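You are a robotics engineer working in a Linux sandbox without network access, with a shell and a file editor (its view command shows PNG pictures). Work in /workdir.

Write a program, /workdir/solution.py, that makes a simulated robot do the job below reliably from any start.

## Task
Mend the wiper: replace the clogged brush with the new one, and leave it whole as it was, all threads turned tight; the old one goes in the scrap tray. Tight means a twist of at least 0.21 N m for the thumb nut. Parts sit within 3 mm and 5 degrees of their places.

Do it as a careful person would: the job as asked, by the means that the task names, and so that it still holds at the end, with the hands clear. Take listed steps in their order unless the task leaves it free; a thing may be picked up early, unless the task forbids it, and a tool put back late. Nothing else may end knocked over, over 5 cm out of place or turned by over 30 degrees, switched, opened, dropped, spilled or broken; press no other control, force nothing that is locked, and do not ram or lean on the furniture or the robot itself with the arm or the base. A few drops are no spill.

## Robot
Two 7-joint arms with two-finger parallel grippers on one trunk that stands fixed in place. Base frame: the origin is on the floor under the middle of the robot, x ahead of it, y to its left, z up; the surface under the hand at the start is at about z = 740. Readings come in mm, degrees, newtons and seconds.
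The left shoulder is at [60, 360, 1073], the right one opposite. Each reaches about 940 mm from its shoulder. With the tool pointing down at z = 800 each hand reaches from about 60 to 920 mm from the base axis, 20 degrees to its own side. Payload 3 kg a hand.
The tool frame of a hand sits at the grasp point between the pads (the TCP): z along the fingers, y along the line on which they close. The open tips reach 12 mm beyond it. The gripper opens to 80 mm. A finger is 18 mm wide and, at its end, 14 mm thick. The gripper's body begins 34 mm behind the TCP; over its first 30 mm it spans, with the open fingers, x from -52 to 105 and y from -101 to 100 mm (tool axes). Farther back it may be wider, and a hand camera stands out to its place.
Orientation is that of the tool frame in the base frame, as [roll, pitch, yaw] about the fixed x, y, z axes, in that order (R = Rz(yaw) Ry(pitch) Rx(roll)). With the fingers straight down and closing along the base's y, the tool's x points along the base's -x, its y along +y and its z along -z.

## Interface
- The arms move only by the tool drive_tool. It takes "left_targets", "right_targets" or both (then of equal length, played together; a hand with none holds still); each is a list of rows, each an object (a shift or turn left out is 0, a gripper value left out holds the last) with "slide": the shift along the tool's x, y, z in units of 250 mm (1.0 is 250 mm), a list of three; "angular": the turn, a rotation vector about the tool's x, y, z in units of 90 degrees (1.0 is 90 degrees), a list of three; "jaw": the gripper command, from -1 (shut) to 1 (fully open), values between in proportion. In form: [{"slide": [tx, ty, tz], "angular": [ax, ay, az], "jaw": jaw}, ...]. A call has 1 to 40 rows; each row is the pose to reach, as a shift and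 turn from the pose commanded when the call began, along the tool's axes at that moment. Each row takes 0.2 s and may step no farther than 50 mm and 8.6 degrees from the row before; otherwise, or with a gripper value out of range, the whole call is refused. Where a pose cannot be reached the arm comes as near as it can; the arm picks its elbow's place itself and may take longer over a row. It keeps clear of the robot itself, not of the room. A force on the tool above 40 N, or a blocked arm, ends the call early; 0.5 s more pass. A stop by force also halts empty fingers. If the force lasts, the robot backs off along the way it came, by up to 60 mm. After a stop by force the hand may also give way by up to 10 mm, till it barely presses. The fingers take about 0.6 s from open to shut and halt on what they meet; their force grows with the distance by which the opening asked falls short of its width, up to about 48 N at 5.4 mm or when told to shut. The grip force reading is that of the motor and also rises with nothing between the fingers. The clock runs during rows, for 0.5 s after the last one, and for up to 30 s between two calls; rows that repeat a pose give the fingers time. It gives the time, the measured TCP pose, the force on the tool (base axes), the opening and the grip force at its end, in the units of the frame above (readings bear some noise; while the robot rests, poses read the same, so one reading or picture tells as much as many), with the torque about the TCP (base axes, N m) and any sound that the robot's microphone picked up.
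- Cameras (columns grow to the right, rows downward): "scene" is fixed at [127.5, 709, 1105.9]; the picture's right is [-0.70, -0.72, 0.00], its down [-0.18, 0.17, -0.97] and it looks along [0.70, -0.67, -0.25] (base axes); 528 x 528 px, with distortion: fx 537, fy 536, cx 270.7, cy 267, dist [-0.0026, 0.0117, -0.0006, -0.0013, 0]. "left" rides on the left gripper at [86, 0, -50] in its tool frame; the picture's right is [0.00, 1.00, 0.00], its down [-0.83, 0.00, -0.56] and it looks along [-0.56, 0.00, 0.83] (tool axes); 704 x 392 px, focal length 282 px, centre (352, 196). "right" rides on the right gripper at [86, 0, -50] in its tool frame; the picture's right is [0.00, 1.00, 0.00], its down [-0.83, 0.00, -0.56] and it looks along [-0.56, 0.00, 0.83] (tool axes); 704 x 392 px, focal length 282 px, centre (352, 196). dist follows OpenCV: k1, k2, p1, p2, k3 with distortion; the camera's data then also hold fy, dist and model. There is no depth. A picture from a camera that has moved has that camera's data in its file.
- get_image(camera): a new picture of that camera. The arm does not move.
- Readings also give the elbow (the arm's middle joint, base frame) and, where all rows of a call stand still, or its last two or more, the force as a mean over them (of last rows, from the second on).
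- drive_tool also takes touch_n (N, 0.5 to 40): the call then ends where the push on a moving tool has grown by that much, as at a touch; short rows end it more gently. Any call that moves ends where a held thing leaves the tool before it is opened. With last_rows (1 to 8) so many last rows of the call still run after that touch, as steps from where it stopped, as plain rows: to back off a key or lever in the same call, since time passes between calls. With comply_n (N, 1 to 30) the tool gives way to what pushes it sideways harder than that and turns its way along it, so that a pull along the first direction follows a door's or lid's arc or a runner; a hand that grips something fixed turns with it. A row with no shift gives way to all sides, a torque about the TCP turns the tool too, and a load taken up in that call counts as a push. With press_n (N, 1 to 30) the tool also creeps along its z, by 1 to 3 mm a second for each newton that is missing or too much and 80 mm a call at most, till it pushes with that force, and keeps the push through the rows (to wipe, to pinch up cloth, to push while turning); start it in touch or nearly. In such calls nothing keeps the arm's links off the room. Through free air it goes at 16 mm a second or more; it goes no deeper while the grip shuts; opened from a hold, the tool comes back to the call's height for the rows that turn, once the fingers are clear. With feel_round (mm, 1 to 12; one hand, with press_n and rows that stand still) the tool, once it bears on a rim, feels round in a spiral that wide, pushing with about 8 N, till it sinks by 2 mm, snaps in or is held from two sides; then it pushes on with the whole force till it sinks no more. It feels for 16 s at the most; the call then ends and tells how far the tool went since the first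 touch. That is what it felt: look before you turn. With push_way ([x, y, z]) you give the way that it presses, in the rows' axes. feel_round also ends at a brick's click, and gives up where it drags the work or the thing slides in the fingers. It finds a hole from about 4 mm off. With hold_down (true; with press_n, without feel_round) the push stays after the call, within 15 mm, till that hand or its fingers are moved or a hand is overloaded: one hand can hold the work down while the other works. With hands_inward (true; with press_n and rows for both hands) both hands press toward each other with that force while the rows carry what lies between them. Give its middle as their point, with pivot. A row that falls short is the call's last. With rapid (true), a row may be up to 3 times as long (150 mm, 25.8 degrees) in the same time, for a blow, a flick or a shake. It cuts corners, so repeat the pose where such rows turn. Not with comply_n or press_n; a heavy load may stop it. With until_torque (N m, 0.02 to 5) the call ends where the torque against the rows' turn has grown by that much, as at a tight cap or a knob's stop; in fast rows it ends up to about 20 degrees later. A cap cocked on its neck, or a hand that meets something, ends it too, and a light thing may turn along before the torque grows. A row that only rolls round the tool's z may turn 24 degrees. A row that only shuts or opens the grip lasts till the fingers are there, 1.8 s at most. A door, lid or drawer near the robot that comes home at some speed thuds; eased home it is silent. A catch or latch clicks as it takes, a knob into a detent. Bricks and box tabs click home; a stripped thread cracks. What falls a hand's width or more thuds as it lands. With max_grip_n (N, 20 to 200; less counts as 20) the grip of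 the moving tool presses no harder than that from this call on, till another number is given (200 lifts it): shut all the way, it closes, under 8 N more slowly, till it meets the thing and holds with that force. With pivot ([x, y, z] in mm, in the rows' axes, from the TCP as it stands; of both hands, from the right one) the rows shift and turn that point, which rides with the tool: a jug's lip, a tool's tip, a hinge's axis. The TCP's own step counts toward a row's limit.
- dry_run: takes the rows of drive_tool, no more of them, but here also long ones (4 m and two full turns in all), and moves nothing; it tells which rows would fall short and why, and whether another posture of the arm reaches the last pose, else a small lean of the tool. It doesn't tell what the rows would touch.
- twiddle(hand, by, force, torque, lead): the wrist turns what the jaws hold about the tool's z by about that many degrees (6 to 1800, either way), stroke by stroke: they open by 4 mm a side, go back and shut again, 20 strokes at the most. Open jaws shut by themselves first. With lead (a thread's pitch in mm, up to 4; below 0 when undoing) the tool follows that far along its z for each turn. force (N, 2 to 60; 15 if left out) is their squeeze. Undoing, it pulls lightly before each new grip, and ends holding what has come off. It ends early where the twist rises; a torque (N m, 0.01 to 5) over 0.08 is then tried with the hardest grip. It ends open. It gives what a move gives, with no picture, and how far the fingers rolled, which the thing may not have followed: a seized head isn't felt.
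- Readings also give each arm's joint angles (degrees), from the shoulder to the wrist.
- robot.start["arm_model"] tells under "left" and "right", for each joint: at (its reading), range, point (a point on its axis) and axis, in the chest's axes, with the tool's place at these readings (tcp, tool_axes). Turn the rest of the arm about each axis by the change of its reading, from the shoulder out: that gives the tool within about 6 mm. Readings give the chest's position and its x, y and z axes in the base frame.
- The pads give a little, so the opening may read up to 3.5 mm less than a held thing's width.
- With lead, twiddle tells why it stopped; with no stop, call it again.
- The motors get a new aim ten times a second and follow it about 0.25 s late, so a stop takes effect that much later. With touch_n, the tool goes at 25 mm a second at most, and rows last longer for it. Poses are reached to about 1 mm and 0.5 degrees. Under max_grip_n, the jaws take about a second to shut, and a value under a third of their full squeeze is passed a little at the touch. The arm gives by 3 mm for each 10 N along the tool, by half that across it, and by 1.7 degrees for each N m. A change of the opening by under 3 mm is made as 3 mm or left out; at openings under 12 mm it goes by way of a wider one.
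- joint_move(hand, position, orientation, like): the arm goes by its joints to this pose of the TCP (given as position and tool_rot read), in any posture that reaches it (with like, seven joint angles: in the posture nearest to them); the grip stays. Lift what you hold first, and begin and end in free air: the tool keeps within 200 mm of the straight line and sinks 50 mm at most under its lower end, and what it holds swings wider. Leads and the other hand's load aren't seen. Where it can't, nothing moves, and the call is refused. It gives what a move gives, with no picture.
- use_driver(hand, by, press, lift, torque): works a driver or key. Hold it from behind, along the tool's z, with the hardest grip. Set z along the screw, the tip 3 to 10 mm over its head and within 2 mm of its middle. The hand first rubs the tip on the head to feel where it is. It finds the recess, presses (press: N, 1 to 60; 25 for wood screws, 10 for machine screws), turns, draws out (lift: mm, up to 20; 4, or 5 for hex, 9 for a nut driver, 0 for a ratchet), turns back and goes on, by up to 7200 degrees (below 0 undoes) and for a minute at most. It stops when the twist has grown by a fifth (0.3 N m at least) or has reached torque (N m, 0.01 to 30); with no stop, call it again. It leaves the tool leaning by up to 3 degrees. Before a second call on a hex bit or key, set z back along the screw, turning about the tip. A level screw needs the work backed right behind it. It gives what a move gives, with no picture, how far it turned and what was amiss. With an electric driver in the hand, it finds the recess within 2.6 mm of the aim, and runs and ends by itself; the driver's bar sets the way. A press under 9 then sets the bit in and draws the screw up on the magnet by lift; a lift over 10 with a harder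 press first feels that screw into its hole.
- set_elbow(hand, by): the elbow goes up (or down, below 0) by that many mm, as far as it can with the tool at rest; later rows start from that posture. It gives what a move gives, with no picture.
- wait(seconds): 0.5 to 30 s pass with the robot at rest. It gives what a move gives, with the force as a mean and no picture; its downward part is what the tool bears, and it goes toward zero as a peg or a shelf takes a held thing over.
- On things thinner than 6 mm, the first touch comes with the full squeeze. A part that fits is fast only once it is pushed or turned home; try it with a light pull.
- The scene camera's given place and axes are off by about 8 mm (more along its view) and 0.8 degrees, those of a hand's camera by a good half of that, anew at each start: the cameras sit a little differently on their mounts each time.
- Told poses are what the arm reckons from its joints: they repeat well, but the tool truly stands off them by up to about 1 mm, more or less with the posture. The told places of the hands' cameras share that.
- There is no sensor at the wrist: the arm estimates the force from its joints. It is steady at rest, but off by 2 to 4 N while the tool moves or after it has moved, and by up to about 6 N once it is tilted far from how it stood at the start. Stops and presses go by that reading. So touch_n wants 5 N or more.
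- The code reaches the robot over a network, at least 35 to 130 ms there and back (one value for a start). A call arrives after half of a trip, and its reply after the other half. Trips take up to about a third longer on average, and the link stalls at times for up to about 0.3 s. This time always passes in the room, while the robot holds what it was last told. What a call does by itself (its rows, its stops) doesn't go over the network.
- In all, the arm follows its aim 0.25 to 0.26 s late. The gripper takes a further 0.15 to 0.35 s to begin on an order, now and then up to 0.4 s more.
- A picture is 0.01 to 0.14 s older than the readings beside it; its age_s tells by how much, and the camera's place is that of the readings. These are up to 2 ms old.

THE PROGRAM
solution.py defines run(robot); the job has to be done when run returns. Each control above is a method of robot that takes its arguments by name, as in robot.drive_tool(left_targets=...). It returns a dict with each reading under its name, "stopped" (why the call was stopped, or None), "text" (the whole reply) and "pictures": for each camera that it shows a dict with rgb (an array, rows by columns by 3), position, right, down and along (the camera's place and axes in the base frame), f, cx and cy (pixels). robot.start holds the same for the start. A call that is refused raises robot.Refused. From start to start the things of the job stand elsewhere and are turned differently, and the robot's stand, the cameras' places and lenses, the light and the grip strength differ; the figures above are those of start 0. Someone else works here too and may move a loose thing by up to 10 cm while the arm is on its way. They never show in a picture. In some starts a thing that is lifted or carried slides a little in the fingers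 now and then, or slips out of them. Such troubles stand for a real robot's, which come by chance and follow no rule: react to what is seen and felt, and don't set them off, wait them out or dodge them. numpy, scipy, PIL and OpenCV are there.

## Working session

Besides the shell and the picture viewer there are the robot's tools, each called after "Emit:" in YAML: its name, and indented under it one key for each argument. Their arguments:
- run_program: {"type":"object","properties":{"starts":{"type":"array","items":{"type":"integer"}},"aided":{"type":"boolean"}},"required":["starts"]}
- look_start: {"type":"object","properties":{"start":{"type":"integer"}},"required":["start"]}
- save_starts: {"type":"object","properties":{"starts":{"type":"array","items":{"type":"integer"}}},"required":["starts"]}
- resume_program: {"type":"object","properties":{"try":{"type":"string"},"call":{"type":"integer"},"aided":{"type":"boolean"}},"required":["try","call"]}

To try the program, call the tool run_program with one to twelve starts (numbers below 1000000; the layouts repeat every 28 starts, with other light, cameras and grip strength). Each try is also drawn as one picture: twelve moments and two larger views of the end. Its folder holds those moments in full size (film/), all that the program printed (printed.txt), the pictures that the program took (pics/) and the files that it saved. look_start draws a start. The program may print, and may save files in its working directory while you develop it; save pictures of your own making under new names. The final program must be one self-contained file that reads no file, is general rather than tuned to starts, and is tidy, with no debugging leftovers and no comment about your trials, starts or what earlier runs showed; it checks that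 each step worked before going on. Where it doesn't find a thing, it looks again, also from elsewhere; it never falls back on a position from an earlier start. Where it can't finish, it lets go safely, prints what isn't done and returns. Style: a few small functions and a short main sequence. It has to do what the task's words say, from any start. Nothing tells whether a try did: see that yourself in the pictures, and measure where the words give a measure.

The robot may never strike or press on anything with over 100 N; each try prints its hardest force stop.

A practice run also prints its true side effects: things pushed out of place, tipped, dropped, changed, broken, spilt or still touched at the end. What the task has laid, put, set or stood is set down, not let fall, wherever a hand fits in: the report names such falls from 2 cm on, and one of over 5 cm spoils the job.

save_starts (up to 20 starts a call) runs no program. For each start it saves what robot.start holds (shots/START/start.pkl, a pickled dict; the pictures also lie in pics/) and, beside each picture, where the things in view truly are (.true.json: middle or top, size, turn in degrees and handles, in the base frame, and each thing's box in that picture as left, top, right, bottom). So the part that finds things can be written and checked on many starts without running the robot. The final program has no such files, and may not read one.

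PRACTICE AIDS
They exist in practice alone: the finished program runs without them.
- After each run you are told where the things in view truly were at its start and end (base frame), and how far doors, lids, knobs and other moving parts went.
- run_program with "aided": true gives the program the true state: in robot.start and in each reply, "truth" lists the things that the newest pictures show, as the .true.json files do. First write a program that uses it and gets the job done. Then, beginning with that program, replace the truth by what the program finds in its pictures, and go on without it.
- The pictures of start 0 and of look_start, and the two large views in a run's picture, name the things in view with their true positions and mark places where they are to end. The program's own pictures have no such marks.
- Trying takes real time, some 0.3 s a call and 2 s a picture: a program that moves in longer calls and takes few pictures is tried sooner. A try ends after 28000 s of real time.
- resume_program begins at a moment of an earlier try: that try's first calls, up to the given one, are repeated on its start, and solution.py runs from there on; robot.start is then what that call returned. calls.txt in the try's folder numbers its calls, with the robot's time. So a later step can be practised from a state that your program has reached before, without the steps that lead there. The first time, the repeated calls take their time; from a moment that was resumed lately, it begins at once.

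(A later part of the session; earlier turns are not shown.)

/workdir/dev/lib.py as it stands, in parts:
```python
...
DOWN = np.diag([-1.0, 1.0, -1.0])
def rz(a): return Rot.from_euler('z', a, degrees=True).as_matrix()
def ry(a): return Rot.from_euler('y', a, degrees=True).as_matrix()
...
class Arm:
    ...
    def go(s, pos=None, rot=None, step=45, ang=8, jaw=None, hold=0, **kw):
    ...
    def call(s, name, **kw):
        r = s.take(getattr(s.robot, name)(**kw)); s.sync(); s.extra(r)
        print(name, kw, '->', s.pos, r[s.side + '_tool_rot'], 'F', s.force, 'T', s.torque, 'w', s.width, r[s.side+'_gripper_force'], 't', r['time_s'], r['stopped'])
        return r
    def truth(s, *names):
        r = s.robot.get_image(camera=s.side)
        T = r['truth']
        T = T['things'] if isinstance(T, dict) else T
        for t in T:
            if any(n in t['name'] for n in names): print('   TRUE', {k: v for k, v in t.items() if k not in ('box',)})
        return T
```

View /tmp/a.png

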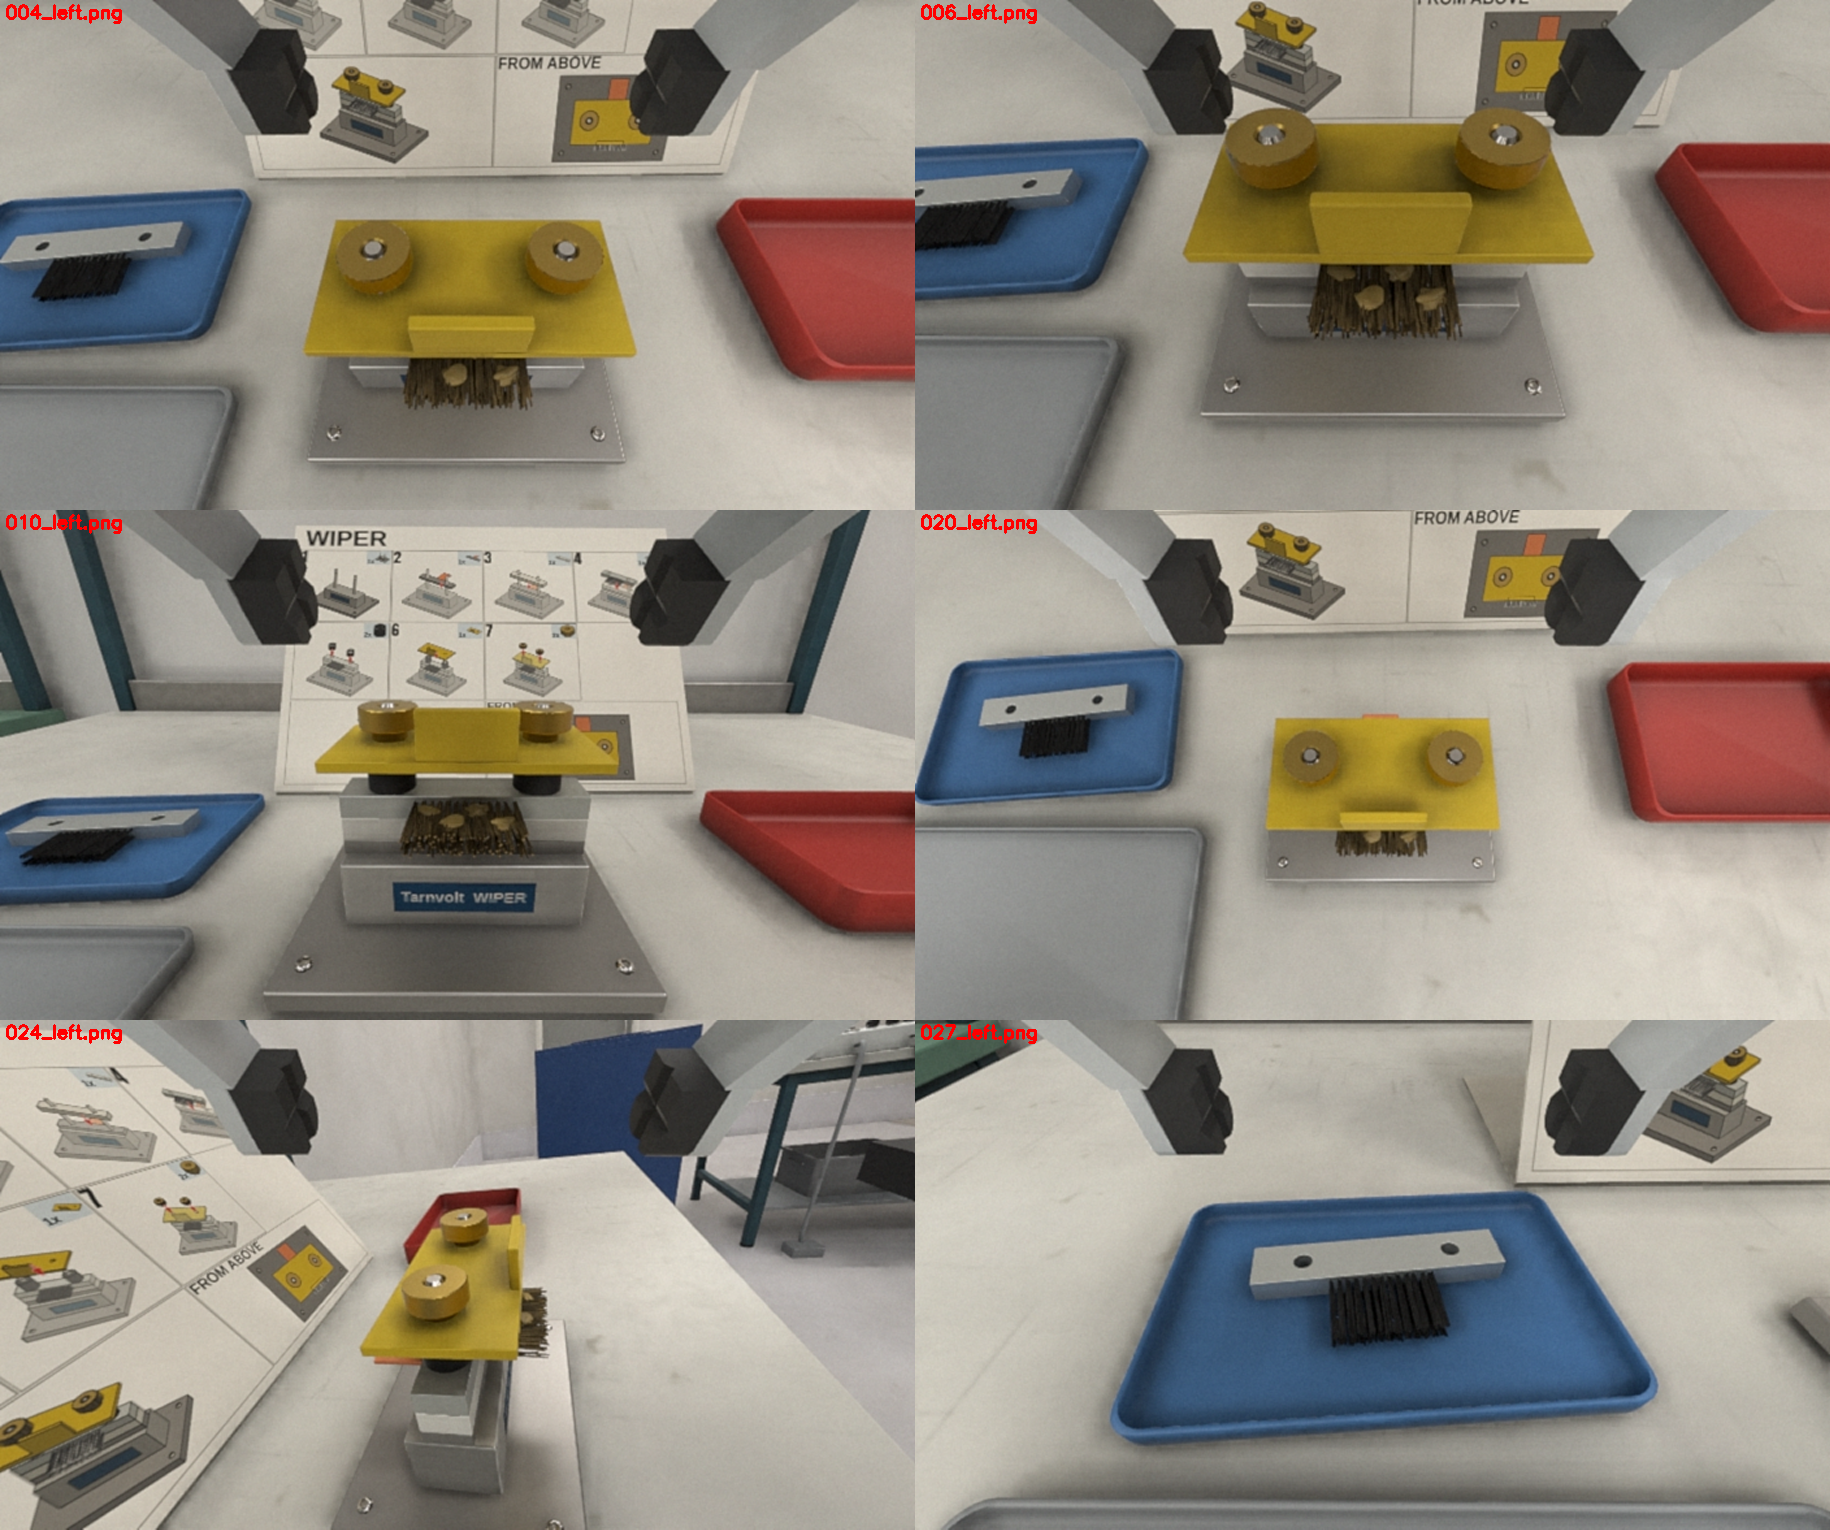

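```bash
cd /workdir; cat dev/lib.py > solution.py; cat >> solution.py <<'E'
import time
def stroke_rows(total, lo=36):
    n = int(np.ceil(abs(total) / 23))
    rows = [dict(jaw=-1)]
    rows += [dict(angular=[0, 0, -total * k / n / 90]) for k in range(1, n + 1)]
    rows += [dict(angular=[0, 0, -total / 90])]
    rows += [dict(angular=[0, 0, -total / 90], jaw=lo / 40 - 1)]
    rows += [dict(angular=[0, 0, -total * k / n / 90]) for k in range(n - 1, -1, -1)]
    rows += [dict(angular=[0, 0, 0])]
    return rows
def run(robot):
    L = Arm(robot, 'left')
    L.go([745, 136, 920], rz(-20) @ DOWN, jaw=36)
    L.go([745, 136, 862], step=20, hold=2)
    L.truth('nut')
    z = 862
    for k in range(14):
        t0 = time.time()
        L.call('drive_tool', left_targets=stroke_rows(100) * 2)
        print('real', time.time() - t0)
        T = L.truth('nut')
        n = max((t for t in T if t['name'] == 'thumb nut'), key=lambda t: t['centre'][1])
        L.go([745, 136, n['centre'][2] + 7], rz(-20) @ DOWN)
        if n['centre'][2] > 868: break
E
```

```text
(no output)
```

Emit:
run_program:
  starts: [0]
  aided: true

```text
start 0: the program ran to its end; ended at 127 s after 45 calls; force stops 0; side effects: none; picture: runs/005_start0/film.png
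truly, at the start (base frame, mm): orange flap bar middle [766.0, 100.0, 794.0], turned -90.0 degrees; spacer bar middle [745.0, 100.0, 804.0], turned -90.0 degrees; brush middle [812.0, 374.0, 750.0], turned -83.0 degrees; spacer sleeve middle [745.0, 136.0, 832.0], turned -90.0 degrees; spacer sleeve middle [745.0, 64.0, 832.0], turned -90.0 degrees; finger guard middle [742.0, 100.0, 855.0], turned -90.0 degrees; thumb nut middle [745.0, 136.0, 855.0], turned -90.0 degrees; thumb nut middle [745.0, 64.0, 855.0], turned -90.0 degrees; clogged brush middle [729.0, 100.0, 816.0], turned -90.0 degrees; scrap top [795.0, -200.0, 744.0], turned -90.0 degrees; parts tray middle [650.0, 370.0, 746.0], turned -90.0 degrees; scrap tray middle [795.0, -200.0, 755.0], turned -90.0 degrees; wiper block middle [745.0, 100.0, 802.0], turned -90.0 degrees; spares tray middle [814.0, 374.0, 747.0], turned -86.0 degrees
truly, at the end (base frame, mm): orange flap bar middle [766.0, 100.0, 794.0], turned -90.0 degrees; spacer bar middle [745.0, 100.0, 804.0], turned -90.0 degrees; brush middle [812.0, 374.0, 750.0], turned -83.0 degrees; spacer sleeve middle [745.0, 136.0, 832.0], turned -90.0 degrees; spacer sleeve middle [745.0, 64.0, 832.0], turned -90.0 degrees; finger guard middle [742.0, 100.0, 855.0], turned -90.0 degrees; thumb nut middle [745.0, 136.0, 862.0], turned -173.0 degrees; thumb nut middle [745.0, 64.0, 855.0], turned -90.0 degrees; clogged brush middle [729.0, 100.0, 816.0], turned -90.0 degrees; scrap top [795.0, -200.0, 744.0], turned -90.0 degrees; wiper block middle [745.0, 100.0, 802.0], turned -90.0 degrees; leaflet middle [1006.0, 77.0, 873.0], turned -89.0 degrees; spares tray middle [814.0, 374.0, 747.0], turned -86.0 degrees; parts tray middle [650.0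, 370.0, 746.0], turned -90.0 degrees; scrap tray middle [795.0, -200.0, 755.0], turned -90.0 degrees
11112], 'jaw': -0.09999999999999998}, {'angular': [0, 0, -0.8888888888888888]}, {'angular': [0, 0, -0.6666666666666666]}, {'angular': [0, 0, -0.4444444444444444]}, {'angular': [0, 0, -0.2222222222222222]}, {'angular': [0, 0, 0.0]}, {'angular': [0, 0, 0]}]} -> [744.7 136.2 869. ] [179.9, 0.1, 160.3] F [-0.4 -0.9 -1.1] T [0.08 0.01 0.01] w 36.2 0.0 t 117.5 None
real 13.546923160552979
   TRUE {'name': 'thumb nut', 'centre': [745.0, 136.0, 862.0], 'size': [28.0, 28.0, 16.0], 'yaw': -13.0, 'tilt': 0, 'foot_top_z': [854.0, 870.0]}
   TRUE {'name': 'thumb nut', 'centre': [745.0, 64.0, 855.0], 'size': [28.0, 28.0, 16.0], 'yaw': -90.0, 'tilt': 0, 'foot_top_z': [847.0, 863.0]}
go [745. 136. 869.] -> [745.5 135.7 869.4] [-179.6, -0.1, 160.0] F [ 0.  -2.  -1.3] T [ 0.2  -0.02  0.02] w 36.2 0.2 t 118.3 None
drive_tool {'left_targets': [{'jaw': -1}, {'angular': [0, 0, -0.2222222222222222]}, {'angular': [0, 0, -0.4444444444444444]}, {'angular': [0, 0, -0.6666666666666666]}, {'angular': [0, 0, -0.8888888888888888]}, {'angular': [0, 0, -1.1111111111111112]}, {'angular': [0, 0, -1.1111111111111112]}, {'angular': [0, 0, -1.1111111111111112], 'jaw': -0.09999999999999998}, {'angular': [0, 0, -0.8888888888888888]}, {'angular': [0, 0, -0.6666666666666666]}, {'angular': [0, 0, -0.4444444444444444]}, {'angular': [0, 0, -0.2222222222222222]}, {'angular': [0, 0, 0.0]}, {'angular': [0, 0, 0]}, {'jaw': -1}, {'angular': [0, 0, -0.2222222222222222]}, {'angular': [0, 0, -0.4444444444444444]}, {'angular': [0, 0, -0.6666666666666666]}, {'angular': [0, 0, -0.8888888888888888]}, {'angular': [0, 0, -1.1111111111111112]}, {'angular': [0, 0, -1.1111111111111112]}, {'angular': [0, 0, -1.1111111111111112], 'jaw':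 -0.09999999999999998}, {'angular': [0, 0, -0.8888888888888888]}, {'angular': [0, 0, -0.6666666666666666]}, {'angular': [0, 0, -0.4444444444444444]}, {'angular': [0, 0, -0.2222222222222222]}, {'angular': [0, 0, 0.0]}, {'angular': [0, 0, 0]}]} -> [745.8 135.9 869.4] [-179.8, -0.1, 159.8] F [-1.1 -1.8 -1.3] T [ 0.13 -0.1   0.04] w 36.5 0.1 t 126.1 None
real 13.20719861984253
   TRUE {'name': 'thumb nut', 'centre': [745.0, 136.0, 862.0], 'size': [28.0, 28.0, 16.0], 'yaw': -173.0, 'tilt': 0, 'foot_top_z': [854.0, 870.0]}
   TRUE {'name': 'thumb nut', 'centre': [745.0, 64.0, 855.0], 'size': [28.0, 28.0, 16.0], 'yaw': -90.0, 'tilt': 0, 'foot_top_z': [847.0, 863.0]}
go [745. 136. 869.] -> [744.4 135.9 868.1] [-179.8, -0.1, 160.0] F [-0.7 -0.9 -1.2] T [ 0.12 -0.13  0.  ] w 36.5 0.1 t 127.0 None
```

```bash
cd /workdir; cat runs/$(ls runs | tail -1)/printed.txt | sed -E "s/\{'left_targets.*\]\}\]\}//; s/'size.*'yaw'/yaw/" | cut -c1-200
```

```text
go [745. 136. 920.] -> [744.8 135.9 919.7] [179.8, -0.1, 160.0] F [ 0.  -1.7 -0.6] T [ 0.07 -0.02  0.05] w 35.8 0.0 t 2.1 None
go [745. 136. 862.] -> [744.8 136.6 861.9] [179.8, 0.1, 160.1] F [-1.3 -2.4  0.1] T [ 0.23 -0.21 -0.12] w 35.8 0.0 t 3.7 None
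   TRUE {'name': 'thumb nut', 'centre': [745.0, 136.0, 855.0], yaw: -90.0, 'tilt': 0, 'foot_top_z': [847.0, 863.0]}
   TRUE {'name': 'thumb nut', 'centre': [745.0, 64.0, 855.0], yaw: -90.0, 'tilt': 0, 'foot_top_z': [847.0, 863.0]}
drive_tool  -> [745.3 136.1 862.2] [180.0, -0.2, 159.8] F [-0.5 -0.9 -1. ] T [ 0.12 -0.02  0.05] w 36.2 0.2 t 11.9 None
real 15.916367292404175
   TRUE {'name': 'thumb nut', 'centre': [745.0, 136.0, 855.0], yaw: 107.0, 'tilt': 0, 'foot_top_z': [847.0, 863.0]}
   TRUE {'name': 'thumb nut', 'centre': [745.0, 64.0, 855.0], yaw: -90.0, 'tilt': 0, 'foot_top_z': [847.0, 863.0]}
go [745. 136. 862.] -> [744.4 136.4 861.8] [-179.8, 0.3, 159.9] F [-1.1 -1.4 -0.3] T [ 0.21 -0.05  0.02] w 36.2 0.0 t 12.8 None
drive_tool  -> [744.1 135.7 862.1] [179.9, 0.0, 160.0] F [-1.4 -1.4 -1.8] T [ 0.22 -0.05  0.06] w 36.5 0.1 t 21.1 None
real 14.892373085021973
   TRUE {'name': 'thumb nut', 'centre': [745.0, 136.0, 856.0], yaw: -53.0, 'tilt': 0, 'foot_top_z': [848.0, 864.0]}
   TRUE {'name': 'thumb nut', 'centre': [745.0, 64.0, 855.0], yaw: -90.0, 'tilt': 0, 'foot_top_z': [847.0, 863.0]}
go [745. 136. 863.] -> [745.8 136.1 863.3] [179.9, 0.1, 160.1] F [-1.3 -2.6 -0.7] T [ 0.25 -0.13  0.  ] w 36.5 0.0 t 21.9 None
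drive_tool  -> [745.8 136.4 862.9] [-180.0, 0.0, 160.1] F [ 0.  -1.6 -0.6] T [0.13 0.01 0.05] w 35.8 0.1 t 29.9 None
real 13.188114643096924
   TRUE {'name': 'thumb nut', 'centre': [745.0, 136.0, 857.0], yaw: 149.0, 'tilt': 0, 'foot_top_z': [849.0, 865.0]}
   TRUE {'name': 'thumb nut', 'centre': [745.0, 64.0, 855.0], yaw: -90.0, 'tilt': 0, 'foot_top_z': [847.0, 863.0]}
go [745. 136. 864.] -> [745.  135.5 864. ] [-180.0, 0.0, 160.2] F [-1.5 -1.8 -1.1] T [ 0.19 -0.1   0.11] w 35.8 0.0 t 30.7 None
drive_tool  -> [745.5 136.1 864.1] [-179.9, 0.2, 159.9] F [-0.6 -2.5 -0.8] T [ 0.2  -0.13  0.12] w 36.2 0.0 t 38.5 None
real 15.08960747718811
   TRUE {'name': 'thumb nut', 'centre': [745.0, 136.0, 858.0], yaw: -12.0, 'tilt': 0, 'foot_top_z': [850.0, 866.0]}
   TRUE {'name': 'thumb nut', 'centre': [745.0, 64.0, 855.0], yaw: -90.0, 'tilt': 0, 'foot_top_z': [847.0, 863.0]}
go [745. 136. 865.] -> [744.6 135.4 865.2] [-179.9, 0.3, 160.1] F [ 0.5 -2.4 -0.7] T [0.18 0.03 0.09] w 36.2 0.1 t 39.3 None
drive_tool  -> [744.3 135.9 864.8] [-180.0, 0.2, 160.1] F [ 0.3 -1.4 -0.9] T [ 0.11 -0.01  0.  ] w 36.5 0.0 t 47.3 None
real 14.719300508499146
   TRUE {'name': 'thumb nut', 'centre': [745.0, 136.0, 858.0], yaw: -172.0, 'tilt': 0, 'foot_top_z': [850.0, 866.0]}
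   TRUE {'name': 'thumb nut', 'centre': [745.0, 64.0, 855.0], yaw: -90.0, 'tilt': 0, 'foot_top_z': [847.0, 863.0]}
go [745. 136. 865.] -> [744.5 135.8 865.1] [179.8, -0.2, 160.3] F [-0.2 -2.  -0.9] T [ 0.2  -0.04 -0.03] w 36.5 0.0 t 48.2 None
drive_tool  -> [745.6 136.1 865.7] [180.0, -0.1, 160.0] F [-0.1 -1.5 -0.9] T [0.09 0.   0.04] w 35.8 0.0 t 56.3 None
real 13.933302640914917
   TRUE {'name': 'thumb nut', 'centre': [745.0, 136.0, 859.0], yaw: 28.0, 'tilt': 0, 'foot_top_z': [851.0, 867.0]}
   TRUE {'name': 'thumb nut', 'centre': [745.0, 64.0, 855.0], yaw: -90.0, 'tilt': 0, 'foot_top_z': [847.0, 863.0]}
go [745. 136. 866.] -> [744.6 136.  865.2] [-180.0, -0.1, 160.1] F [-1.2 -1.5 -1.2] T [ 0.13 -0.18  0.02] w 35.8 0.1 t 57.2 None
drive_tool  -> [744.6 135.5 865.9] [179.8, -0.2, 159.8] F [-0.7 -1.8 -1.5] T [ 0.16 -0.04  0.09] w 36.2 0.0 t 65.0 None
real 14.245620012283325
   TRUE {'name': 'thumb nut', 'centre': [745.0, 136.0, 860.0], yaw: -132.0, 'tilt': 0, 'foot_top_z': [852.0, 868.0]}
   TRUE {'name': 'thumb nut', 'centre': [745.0, 64.0, 855.0], yaw: -90.0, 'tilt': 0, 'foot_top_z': [847.0, 863.0]}
go [745. 136. 867.] -> [745.2 136.  866.8] [-180.0, 0.2, 160.5] F [-0.8 -1.8 -1.1] T [ 0.16 -0.13  0.03] w 36.2 0.1 t 65.8 None
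drive_tool  -> [745.2 136.5 866.5] [-179.7, 0.3, 160.2] F [-0.3 -2.  -1.6] T [ 0.19 -0.01  0.08] w 36.5 0.1 t 73.6 None
real 14.302920818328857
   TRUE {'name': 'thumb nut', 'centre': [745.0, 136.0, 860.0], yaw: 68.0, 'tilt': 0, 'foot_top_z': [852.0, 868.0]}
   TRUE {'name': 'thumb nut', 'centre': [745.0, 64.0, 855.0], yaw: -90.0, 'tilt': 0, 'foot_top_z': [847.0, 863.0]}
go [745. 136. 867.] -> [744.6 136.  866.7] [-179.9, -0.1, 160.4] F [-1.1 -2.2 -2.4] T [ 0.16 -0.13  0.06] w 36.5 0.1 t 74.4 None
drive_tool  -> [745.2 136.  866.7] [-180.0, -0.4, 159.8] F [-1.  -1.2 -1.1] T [ 0.19 -0.1   0.01] w 35.8 0.1 t 82.4 None
real 13.198432207107544
   TRUE {'name': 'thumb nut', 'centre': [745.0, 136.0, 861.0], yaw: -91.0, 'tilt': 0, 'foot_top_z': [853.0, 869.0]}
   TRUE {'name': 'thumb nut', 'centre': [745.0, 64.0, 855.0], yaw: -90.0, 'tilt': 0, 'foot_top_z': [847.0, 863.0]}
go [745. 136. 868.] -> [744.6 135.9 868.6] [179.8, 0.3, 160.5] F [-0.7 -1.7 -1.6] T [ 0.12 -0.1   0.08] w 35.8 0.0 t 83.4 None
drive_tool  -> [744.8 136.3 868.2] [179.9, 0.2, 160.3] F [-0.3 -1.4 -0.9] T [0.17 0.09 0.  ] w 36.2 0.0 t 91.6 None
real 13.64952540397644
   TRUE {'name': 'thumb nut', 'centre': [745.0, 136.0, 862.0], yaw: 108.0, 'tilt': 0, 'foot_top_z': [854.0, 870.0]}
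   TRUE {'name': 'thumb nut', 'centre': [745.0, 64.0, 855.0], yaw: -90.0, 'tilt': 0, 'foot_top_z': [847.0, 863.0]}
go [745. 136. 869.] -> [744.6 136.2 869.3] [179.9, 0.2, 159.9] F [-0.5 -0.3 -1. ] T [-0.01 -0.1  -0.1 ] w 36.2 0.0 t 92.5 None
drive_tool  -> [745.1 135.3 869. ] [180.0, -0.2, 159.9] F [ 0.7 -1.8 -1.9] T [0.17 0.04 0.17] w 36.5 0.1 t 100.2 None
real 13.47911787033081
   TRUE {'name': 'thumb nut', 'centre': [745.0, 136.0, 862.0], yaw: -53.0, 'tilt': 0, 'foot_top_z': [854.0, 870.0]}
   TRUE {'name': 'thumb nut', 'centre': [745.0, 64.0, 855.0], yaw: -90.0, 'tilt': 0, 'foot_top_z': [847.0, 863.0]}
go [745. 136. 869.] -> [744.6 136.7 868.6] [-179.8, 0.3, 160.1] F [-0.2 -1.9 -0.1] T [ 0.21 -0.03  0.07] w 36.5 0.0 t 101.1 None
drive_tool  -> [744.5 136.2 869.1] [179.9, 0.2, 159.7] F [-0.9 -2.1 -0.4] T [ 0.27 -0.08  0.05] w 35.8 0.1 t 108.7 None
real 11.472997903823853
   TRUE {'name': 'thumb nut', 'centre': [745.0, 137.0, 862.0], yaw: 148.0, 'tilt': 0, 'foot_top_z': [854.0, 870.0]}
   TRUE {'name': 'thumb nut', 'centre': [745.0, 64.0, 855.0], yaw: -90.0, 'tilt': 0, 'foot_top_z': [847.0, 863.0]}
go [745. 136. 869.] -> [744.6 135.8 869.1] [179.9, 0.2, 160.4] F [-1.2 -2.1 -0.6] T [ 0.23 -0.11  0.08] w 35.8 0.0 t 109.5 None
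drive_tool  -> [744.7 136.2 869. ] [179.9, 0.1, 160.3] F [-0.4 -0.9 -1.1] T [0.08 0.01 0.01] w 36.2 0.0 t 117.5 None
real 13.546923160552979
   TRUE {'name': 'thumb nut', 'centre': [745.0, 136.0, 862.0], yaw: -13.0, 'tilt': 0, 'foot_top_z': [854.0, 870.0]}
   TRUE {'name': 'thumb nut', 'centre': [745.0, 64.0, 855.0], yaw: -90.0, 'tilt': 0, 'foot_top_z': [847.0, 863.0]}
go [745. 136. 869.] -> [745.5 135.7 869.4] [-179.6, -0.1, 160.0] F [ 0.  -2.  -1.3] T [ 0.2  -0.02  0.02] w 36.2 0.2 t 118.3 None
drive_tool  -> [745.8 135.9 869.4] [-179.8, -0.1, 159.8] F [-1.1 -1.8 -1.3] T [ 0.13 -0.1   0.04] w 36.5 0.1 t 126.1 None
real 13.20719861984253
   TRUE {'name': 'thumb nut', 'centre': [745.0, 136.0, 862.0], yaw: -173.0, 'tilt': 0, 'foot_top_z': [854.0, 870.0]}
   TRUE {'name': 'thumb nut', 'centre': [745.0, 64.0, 855.0], yaw: -90.0, 'tilt': 0, 'foot_top_z': [847.0, 863.0]}
go [745. 136. 869.] -> [744.4 135.9 868.1] [-179.8, -0.1, 160.0] F [-0.7 -0.9 -1.2] T [ 0.12 -0.13  0.  ] w 36.5 0.1 t 127.0 None
```

```bash
cd /workdir; sed -i "s/print(name, kw, '->'/print(name, {k: v for k, v in kw.items() if 'targets' not in k}, '->'/" dev/lib.py
cat >> dev/lib.py <<'E'
    def thing(s, name, near=None):
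        r = s.robot.get_image(camera=s.side)
        T = r['truth']
        T = T['things'] if isinstance(T, dict) else T
        c = [t for t in T if t['name'] == name]
        if near is not None: c.sort(key=lambda t: np.linalg.norm(np.array(t['centre'][:2]) - near[:2]))
        return c[0] if c else None
    def snap(s, name):
        r = s.robot.get_image(camera=s.side)
        T = r.get('truth') or []
        T = T['things'] if isinstance(T, dict) else T
        pickle.dump(dict(pic=r['pictures'][s.side], pos=s.pos, rot=s.rot, truth=T, width=s.width, side=s.side), open(name + '.pkl', 'wb'))
        return T
def show(T, *names):
    for t in T:
        if any(n in t['name'] for n in names): print('   TRUE', t['name'], t.get('centre'), t['yaw'], t.get('tilt'))
E
cat dev/lib.py > solution.py; cat >> solution.py <<'E'
def run(robot):
    L = Arm(robot, 'left')
    T = robot.start['truth']; T = T['things'] if isinstance(T, dict) else T
    g = [t for t in T if t['name'] == 'finger guard'][0]
    c = np.array([745, g['centre'][1], 0.])
    k = 0
    for a, d, z, t in [(0, -30, 920, 0), (60, 0, 900, 0), (-60, 0, 900, 0), (0, -60, 910, -30), (0, -10, 895, 0)]:
        L.go(c + rz(a) @ [d, 0, z], rz(a) @ ry(t) @ DOWN, hold=1); L.snap('c%d' % k); k += 1
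    b = [t for t in T if t['name'] == 'brush'][0]
    a = b['yaw'] + 90; R = rz(a); bc = np.array(b['centre'])
    L.go([bc[0] - 30, bc[1], 900], R @ DOWN)
    L.go(bc + R @ [-12, 0, 60], R @ DOWN); L.snap('b0')
    L.go(bc + R @ [-12, 0, 8], step=15, touch_n=8); L.snap('b1')
    L.go(jaw=0, hold=2); show(L.snap('b2'), 'brush')
    L.go(jaw=80, hold=2)
    L.go(bc + R @ [0, 0, 60], R @ DOWN)
    L.go(bc + R @ [0, 0, 60], R @ rz(85) @ DOWN)
    L.go(bc + R @ [0, 0, 60], R @ rz(90) @ DOWN); L.snap('b3')
    L.go(bc + R @ [0, 0, 0], step=15, touch_n=6); L.snap('b4')
    L.go(L.pos + [0, 0, 2])
    L.go(jaw=0, hold=2); show(L.snap('b5'), 'brush')
    L.go(L.pos + [0, 0, 50]); show(L.snap('b6'), 'brush')
    L.call('wait', seconds=1)
E
```

```text
(no output)
```

Emit:
run_program:
  starts: [0,1]
  aided: true

```text
start 0: the program ran to its end; ended at 36 s after 30 calls; force stops 0; side effects: wh brush is still touched; picture: runs/006_start0/film.png
truly, at the start (base frame, mm): orange flap bar middle [766.0, 100.0, 794.0], turned -90.0 degrees; spacer bar middle [745.0, 100.0, 804.0], turned -90.0 degrees; brush middle [812.0, 374.0, 750.0], turned -83.0 degrees; spacer sleeve middle [745.0, 136.0, 832.0], turned -90.0 degrees; spacer sleeve middle [745.0, 64.0, 832.0], turned -90.0 degrees; finger guard middle [742.0, 100.0, 855.0], turned -90.0 degrees; thumb nut middle [745.0, 136.0, 855.0], turned -90.0 degrees; thumb nut middle [745.0, 64.0, 855.0], turned -90.0 degrees; clogged brush middle [729.0, 100.0, 816.0], turned -90.0 degrees; scrap top [795.0, -200.0, 744.0], turned -90.0 degrees; parts tray middle [650.0, 370.0, 746.0], turned -90.0 degrees; scrap tray middle [795.0, -200.0, 755.0], turned -90.0 degrees; wiper block middle [745.0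, 100.0, 802.0], turned -90.0 degrees; spares tray middle [814.0, 374.0, 747.0], turned -86.0 degrees
truly, at the end (base frame, mm): orange flap bar middle [766.0, 100.0, 794.0], turned -90.0 degrees; spacer bar middle [745.0, 100.0, 804.0], turned -90.0 degrees; brush middle [812.0, 374.0, 799.0], turned -83.0 degrees; spacer sleeve middle [745.0, 136.0, 832.0], turned -90.0 degrees; spacer sleeve middle [745.0, 64.0, 832.0], turned -90.0 degrees; finger guard middle [742.0, 100.0, 855.0], turned -90.0 degrees; thumb nut middle [745.0, 136.0, 855.0], turned -90.0 degrees; thumb nut middle [745.0, 64.0, 855.0], turned -90.0 degrees; clogged brush middle [729.0, 100.0, 816.0], turned -90.0 degrees; scrap top [795.0, -200.0, 744.0], turned -90.0 degrees; spares tray middle [814.0, 375.0, 747.0], turned -86.0 degrees; parts tray middle [650.0, 370.0, 746.0], turned -90.0 degrees; wiper block middle [745.0, 100.0, 802.0], turned -90.0 degrees; leaflet middle [1006.0, 77.0, 873.0], turned -89.0 degrees; scrap tray middle [795.0, -200.0, 755.0], turned -90.0 degrees
.9] F [ 0.3 -1.4 -0.6] T [0.06 0.07 0.17] w 80.0 0.0 t 11.1 None
go [735. 100. 895.] -> [734.7 100.2 895.1] [179.9, -0.1, 179.8] F [-0.2 -1.6 -0.5] T [0.2  0.03 0.05] w 80.0 0.1 t 12.8 None
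go [782. 374. 900.] -> [781.8 373.4 900. ] [-179.9, 0.0, -173.2] F [-0.7 -2.7 -1.7] T [ 0.25 -0.1   0.09] w 80.0 0.0 t 14.8 None
go [800.1 372.5 810. ] -> [800.2 372.4 810.1] [-180.0, 0.1, -173.2] F [-1.3 -1.9 -0.7] T [ 0.17 -0.04 -0.01] w 80.0 0.0 t 16.1 None
go [800.1 372.5 758. ] -> [799.8 372.5 757.5] [-180.0, 0.0, -173.2] F [ 0.3 -1.5 -0.1] T [ 0.19  0.05 -0.03] w 80.0 0.0 t 18.9 None
go [800.1 372.5 758. ] -> [799.8 372.5 757.8] [180.0, 0.1, -173.1] F [ 0.3 -1.4  0.1] T [ 0.19  0.07 -0.02] w 49.3 47.9 t 20.7 None
   TRUE brush [812.0, 374.0, 750.0] -83.0 0
   TRUE clogged brush [729.0, 100.0, 816.0] -90.0 0
go [800.1 372.5 758. ] -> [799.8 372.5 757.8] [180.0, 0.1, -173.1] F [ 0.1 -1.4  0. ] T [ 0.19  0.06 -0.01] w 80.0 0.1 t 22.4 None
go [812. 374. 810.] -> [811.6 374.1 810.1] [180.0, 0.0, -173.1] F [-1.3 -1.5 -1.6] T [ 0.23 -0.05  0.12] w 80.0 0.0 t 23.3 None
go [812. 374. 810.] -> [811.7 373.6 810.6] [-179.8, -0.1, -87.8] F [-1.1 -2.6 -0.8] T [ 0.31 -0.03  0.07] w 80.0 0.1 t 26.1 None
go [812. 374. 810.] -> [811.8 374.1 810.2] [-179.8, -0.1, -82.7] F [-1.  -0.8 -0.6] T [-0.01 -0.11  0.07] w 80.0 0.2 t 26.9 None
   >> stopped in row 4 (left hand): the force on the tool changed by as much as was asked; the commanded pose now lies on the row's line, as far along as the tool got
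go [812. 374. 750.] -> [811.8 374.5 756.6] [-179.9, -0.1, -82.9] F [-1.  -1.2 -0.2] T [ 0.14 -0.01  0.13] w 80.0 0.2 t 30.0 stopped in row 4 (left hand): the force on the tool changed by as much as was asked; the commanded pose now lies on the row's line, as far along as the tool got
go [811.8 374.5 758.6] -> [812.5 373.7 758.4] [-179.8, -0.1, -82.9] F [-1.1 -0.5 -1.3] T [ 0.05 -0.04  0.18] w 80.0 0.1 t 30.9 None
go [811.8 374.5 758.6] -> [812.5 373.8 758.3] [-179.8, -0.1, -82.9] F [-0.9 -0.5 -1.2] T [ 0.07 -0.04  0.18] w 54.4 48.3 t 33.0 None
   TRUE brush [812.0, 374.0, 750.0] -83.0 0
   TRUE clogged brush [729.0, 100.0, 816.0] -90.0 0
go [812.5 373.8 808.3] -> [812.7 373.3 807.2] [-179.9, -0.1, -82.9] F [-0.4 -0.8 -1.7] T [ 0.08 -0.01  0.11] w 54.4 48.1 t 34.0 None
   TRUE brush [812.0, 374.0, 799.0] -83.0 0
   TRUE clogged brush [729.0, 100.0, 816.0] -90.0 0
wait {'seconds': 1} -> [812.6 373.5 807.9] [-179.8, -0.1, -82.9] F [-0.5 -1.2 -1.8] T [ 0.11 -0.1   0.04] w 54.4 48.2 t 35.6 None

start 1: the program ran to its end; ended at 36 s after 30 calls; force stops 0; side effects: wh brush is still touched; picture: runs/006_start1/film.png
truly, at the start (base frame, mm): orange flap bar middle [766.0, 50.0, 794.0], turned -90.0 degrees; spacer bar middle [745.0, 50.0, 804.0], turned -90.0 degrees; brush middle [832.0, 363.0, 750.0], turned -100.0 degrees; spacer sleeve middle [745.0, 14.0, 832.0], turned -90.0 degrees; finger guard middle [742.0, 50.0, 855.0], turned -90.0 degrees; thumb nut middle [745.0, 86.0, 855.0], turned -90.0 degrees; thumb nut middle [745.0, 14.0, 855.0], turned -90.0 degrees; clogged brush middle [729.0, 50.0, 816.0], turned -90.0 degrees; scrap top [795.0, -250.0, 744.0], turned -90.0 degrees; scrap tray middle [795.0, -250.0, 755.0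], turned -90.0 degrees; parts tray middle [650.0, 320.0, 746.0], turned -90.0 degrees; wiper block middle [745.0, 50.0, 802.0], turned -90.0 degrees; spares tray middle [833.0, 363.0, 747.0], turned -103.0 degrees
truly, at the end (base frame, mm): orange flap bar middle [766.0, 50.0, 794.0], turned -90.0 degrees; spacer bar middle [745.0, 50.0, 804.0], turned -90.0 degrees; brush middle [832.0, 363.0, 800.0], turned -100.0 degrees; spacer sleeve middle [745.0, 14.0, 832.0], turned -90.0 degrees; finger guard middle [742.0, 50.0, 855.0], turned -90.0 degrees; thumb nut middle [745.0, 86.0, 855.0], turned -90.0 degrees; thumb nut middle [745.0, 14.0, 855.0], turned -90.0 degrees; clogged brush middle [729.0, 50.0, 816.0], turned -90.0 degrees; scrap top [795.0, -250.0, 744.0], turned -90.0 degrees; spares tray middle [834.0, 363.0, 747.0], turned -103.0 degrees; parts tray middle [650.0, 320.0, 746.0], turned -90.0 degrees; scrap tray middle [795.0, -250.0, 755.0], turned -90.0 degrees; wiper block middle [745.0, 50.0, 802.0], turned -90.0 degrees
.6] [179.9, 30.1, -179.9] F [ 1.5  0.4 -1.6] T [-0.04  0.08 -0.04] w 80.0 0.0 t 11.3 None
go [735.  50. 895.] -> [734.4  50.3 895.1] [180.0, 0.2, 179.9] F [ 0.7  0.2 -1. ] T [-0.13  0.   -0.01] w 80.0 0.1 t 12.9 None
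go [802. 363. 900.] -> [802.4 362.  900.4] [-179.8, -0.1, 170.2] F [ 2.1 -0.9 -1.1] T [0.11 0.34 0.1 ] w 80.0 0.1 t 15.2 None
go [820.2 365.1 810. ] -> [819.8 364.7 809.9] [-180.0, -0.1, 169.9] F [ 1.5 -0.2 -2.2] T [ 0.05  0.23 -0.07] w 80.0 0.0 t 16.6 None
go [820.2 365.1 758. ] -> [820.1 365.  758.1] [-180.0, 0.0, 170.0] F [0.4 0.7 0.8] T [-0.05  0.04  0.18] w 80.0 0.1 t 19.3 None
go [820.2 365.1 758. ] -> [820.1 365.1 758.2] [179.9, 0.0, 170.0] F [0.5 0.8 0.8] T [-0.05  0.07  0.17] w 49.4 43.2 t 21.2 None
   TRUE brush [832.0, 363.0, 750.0] -100.0 0
   TRUE clogged brush [729.0, 50.0, 816.0] -90.0 0
go [820.2 365.1 758. ] -> [820.1 365.1 758.2] [179.9, 0.0, 170.0] F [0.5 0.6 0.8] T [-0.04  0.07  0.18] w 80.0 0.1 t 22.9 None
go [832. 363. 810.] -> [831.8 363.2 809.3] [-180.0, 0.0, 170.0] F [ 1.1 -0.9 -0.8] T [ 0.06  0.18 -0.12] w 80.0 0.0 t 23.9 None
go [832. 363. 810.] -> [832.2 363.  809.4] [179.8, -0.1, -104.8] F [ 2.1  0.6 -1.5] T [-0.16  0.25  0.06] w 80.0 0.1 t 26.7 None
go [832. 363. 810.] -> [832.4 363.2 810.2] [179.9, -0.1, -99.9] F [1.4 1.  0.5] T [-0.07  0.08  0.01] w 80.0 0.1 t 27.5 None
   >> stopped in row 4 (left hand): the force on the tool changed by as much as was asked; the commanded pose now lies on the row's line, as far along as the tool got
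go [832. 363. 750.] -> [832.5 362.8 755.7] [179.9, -0.1, -100.0] F [ 1.2 -1.1  0.1] T [0.14 0.11 0.16] w 80.0 0.0 t 30.7 stopped in row 4 (left hand): the force on the tool changed by as much as was asked; the commanded pose now lies on the row's line, as far along as the tool got
go [832.5 362.8 757.7] -> [832.5 362.8 757.8] [179.9, -0.1, -100.0] F [ 0.5 -1.7  0.3] T [ 0.1   0.16 -0.08] w 80.0 0.1 t 31.6 None
go [832.5 362.8 757.7] -> [832.5 362.8 757.6] [179.9, 0.0, -100.0] F [ 0.6 -1.8  0.3] T [ 0.1   0.15 -0.08] w 54.4 43.4 t 33.7 None
   TRUE brush [833.0, 363.0, 750.0] -100.0 0
   TRUE clogged brush [729.0, 50.0, 816.0] -90.0 0
go [832.5 362.8 807.6] -> [832.  363.  806.9] [179.8, -0.1, -100.0] F [ 1.3 -1.  -1.9] T [0.05 0.21 0.01] w 54.4 43.0 t 34.7 None
   TRUE brush [832.0, 363.0, 799.0] -100.0 0
   TRUE clogged brush [729.0, 50.0, 816.0] -90.0 0
wait {'seconds': 1} -> [831.8 363.2 807.9] [179.9, 0.0, -100.0] F [ 1.4 -1.6 -1.4] T [ 0.04  0.24 -0.14] w 54.4 43.1 t 36.4 None
```

```bash
cd /workdir; ls -la --time-style=full-iso runs/00[67]*/printed.txt runs/00[67]*/solution.py
```

```text
-rw-r--r-- 1 agent agent 2939 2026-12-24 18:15:57.525741747 +0000 runs/006_start0/printed.txt
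-rw-r--r-- 1 agent agent 5329 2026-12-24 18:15:18.697129405 +0000 runs/006_start0/solution.py
-rw-r--r-- 1 agent agent 2922 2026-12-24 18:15:58.418406436 +0000 runs/006_start1/printed.txt
-rw-r--r-- 1 agent agent 5329 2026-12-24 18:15:16.900718870 +0000 runs/006_start1/solution.py
```

```bash
cd /workdir; cat > dev/pk.py <<'E'
import sys,cv2,numpy as np,pickle
# usage: pk.py out scale cols crop(x0,y0,x1,y1 or -) files...
out,sc,cols,crop=sys.argv[1],float(sys.argv[2]),int(sys.argv[3]),sys.argv[4]
ims=[]
for f in sys.argv[5:]:
    im=(pickle.load(open(f,'rb'))['pic']['rgb'][:,:,::-1] if f.endswith('pkl') else cv2.imread(f))
    if im.shape[:2]==(392,704): im=im[::-1,::-1]
    if crop!='-':
        a,b,c,d=map(int,crop.split(','));im=im[b:d,a:c]
    im=cv2.resize(np.ascontiguousarray(im),None,fx=sc,fy=sc,interpolation=cv2.INTER_CUBIC)
    cv2.putText(im,'/'.join(f.replace('/pics','').split('/')[-2:]),(5,14),0,0.45,(0,0,255),1); ims.append(im)
H=max(i.shape[0] for i in ims);W=max(i.shape[1] for i in ims)
ims=[cv2.copyMakeBorder(i,0,H-i.shape[0],0,W-i.shape[1],0) for i in ims]
while len(ims)%cols: ims.append(np.zeros_like(ims[0]))
cv2.imwrite(out,np.vstack([np.hstack(ims[i:i+cols]) for i in range(0,len(ims),cols)]))
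E
R=runs/006_start1; python3 dev/pk.py /tmp/a.png 1 2 - $R/c1.pkl $R/c2.pkl $R/b0.pkl $R/b2.pkl $R/b3.pkl $R/b6.pkl;  python3 dev/pk.py /tmp/b.png 3 1 140,0,560,280 $R/c4.pkl
```

```text
(no output)
```

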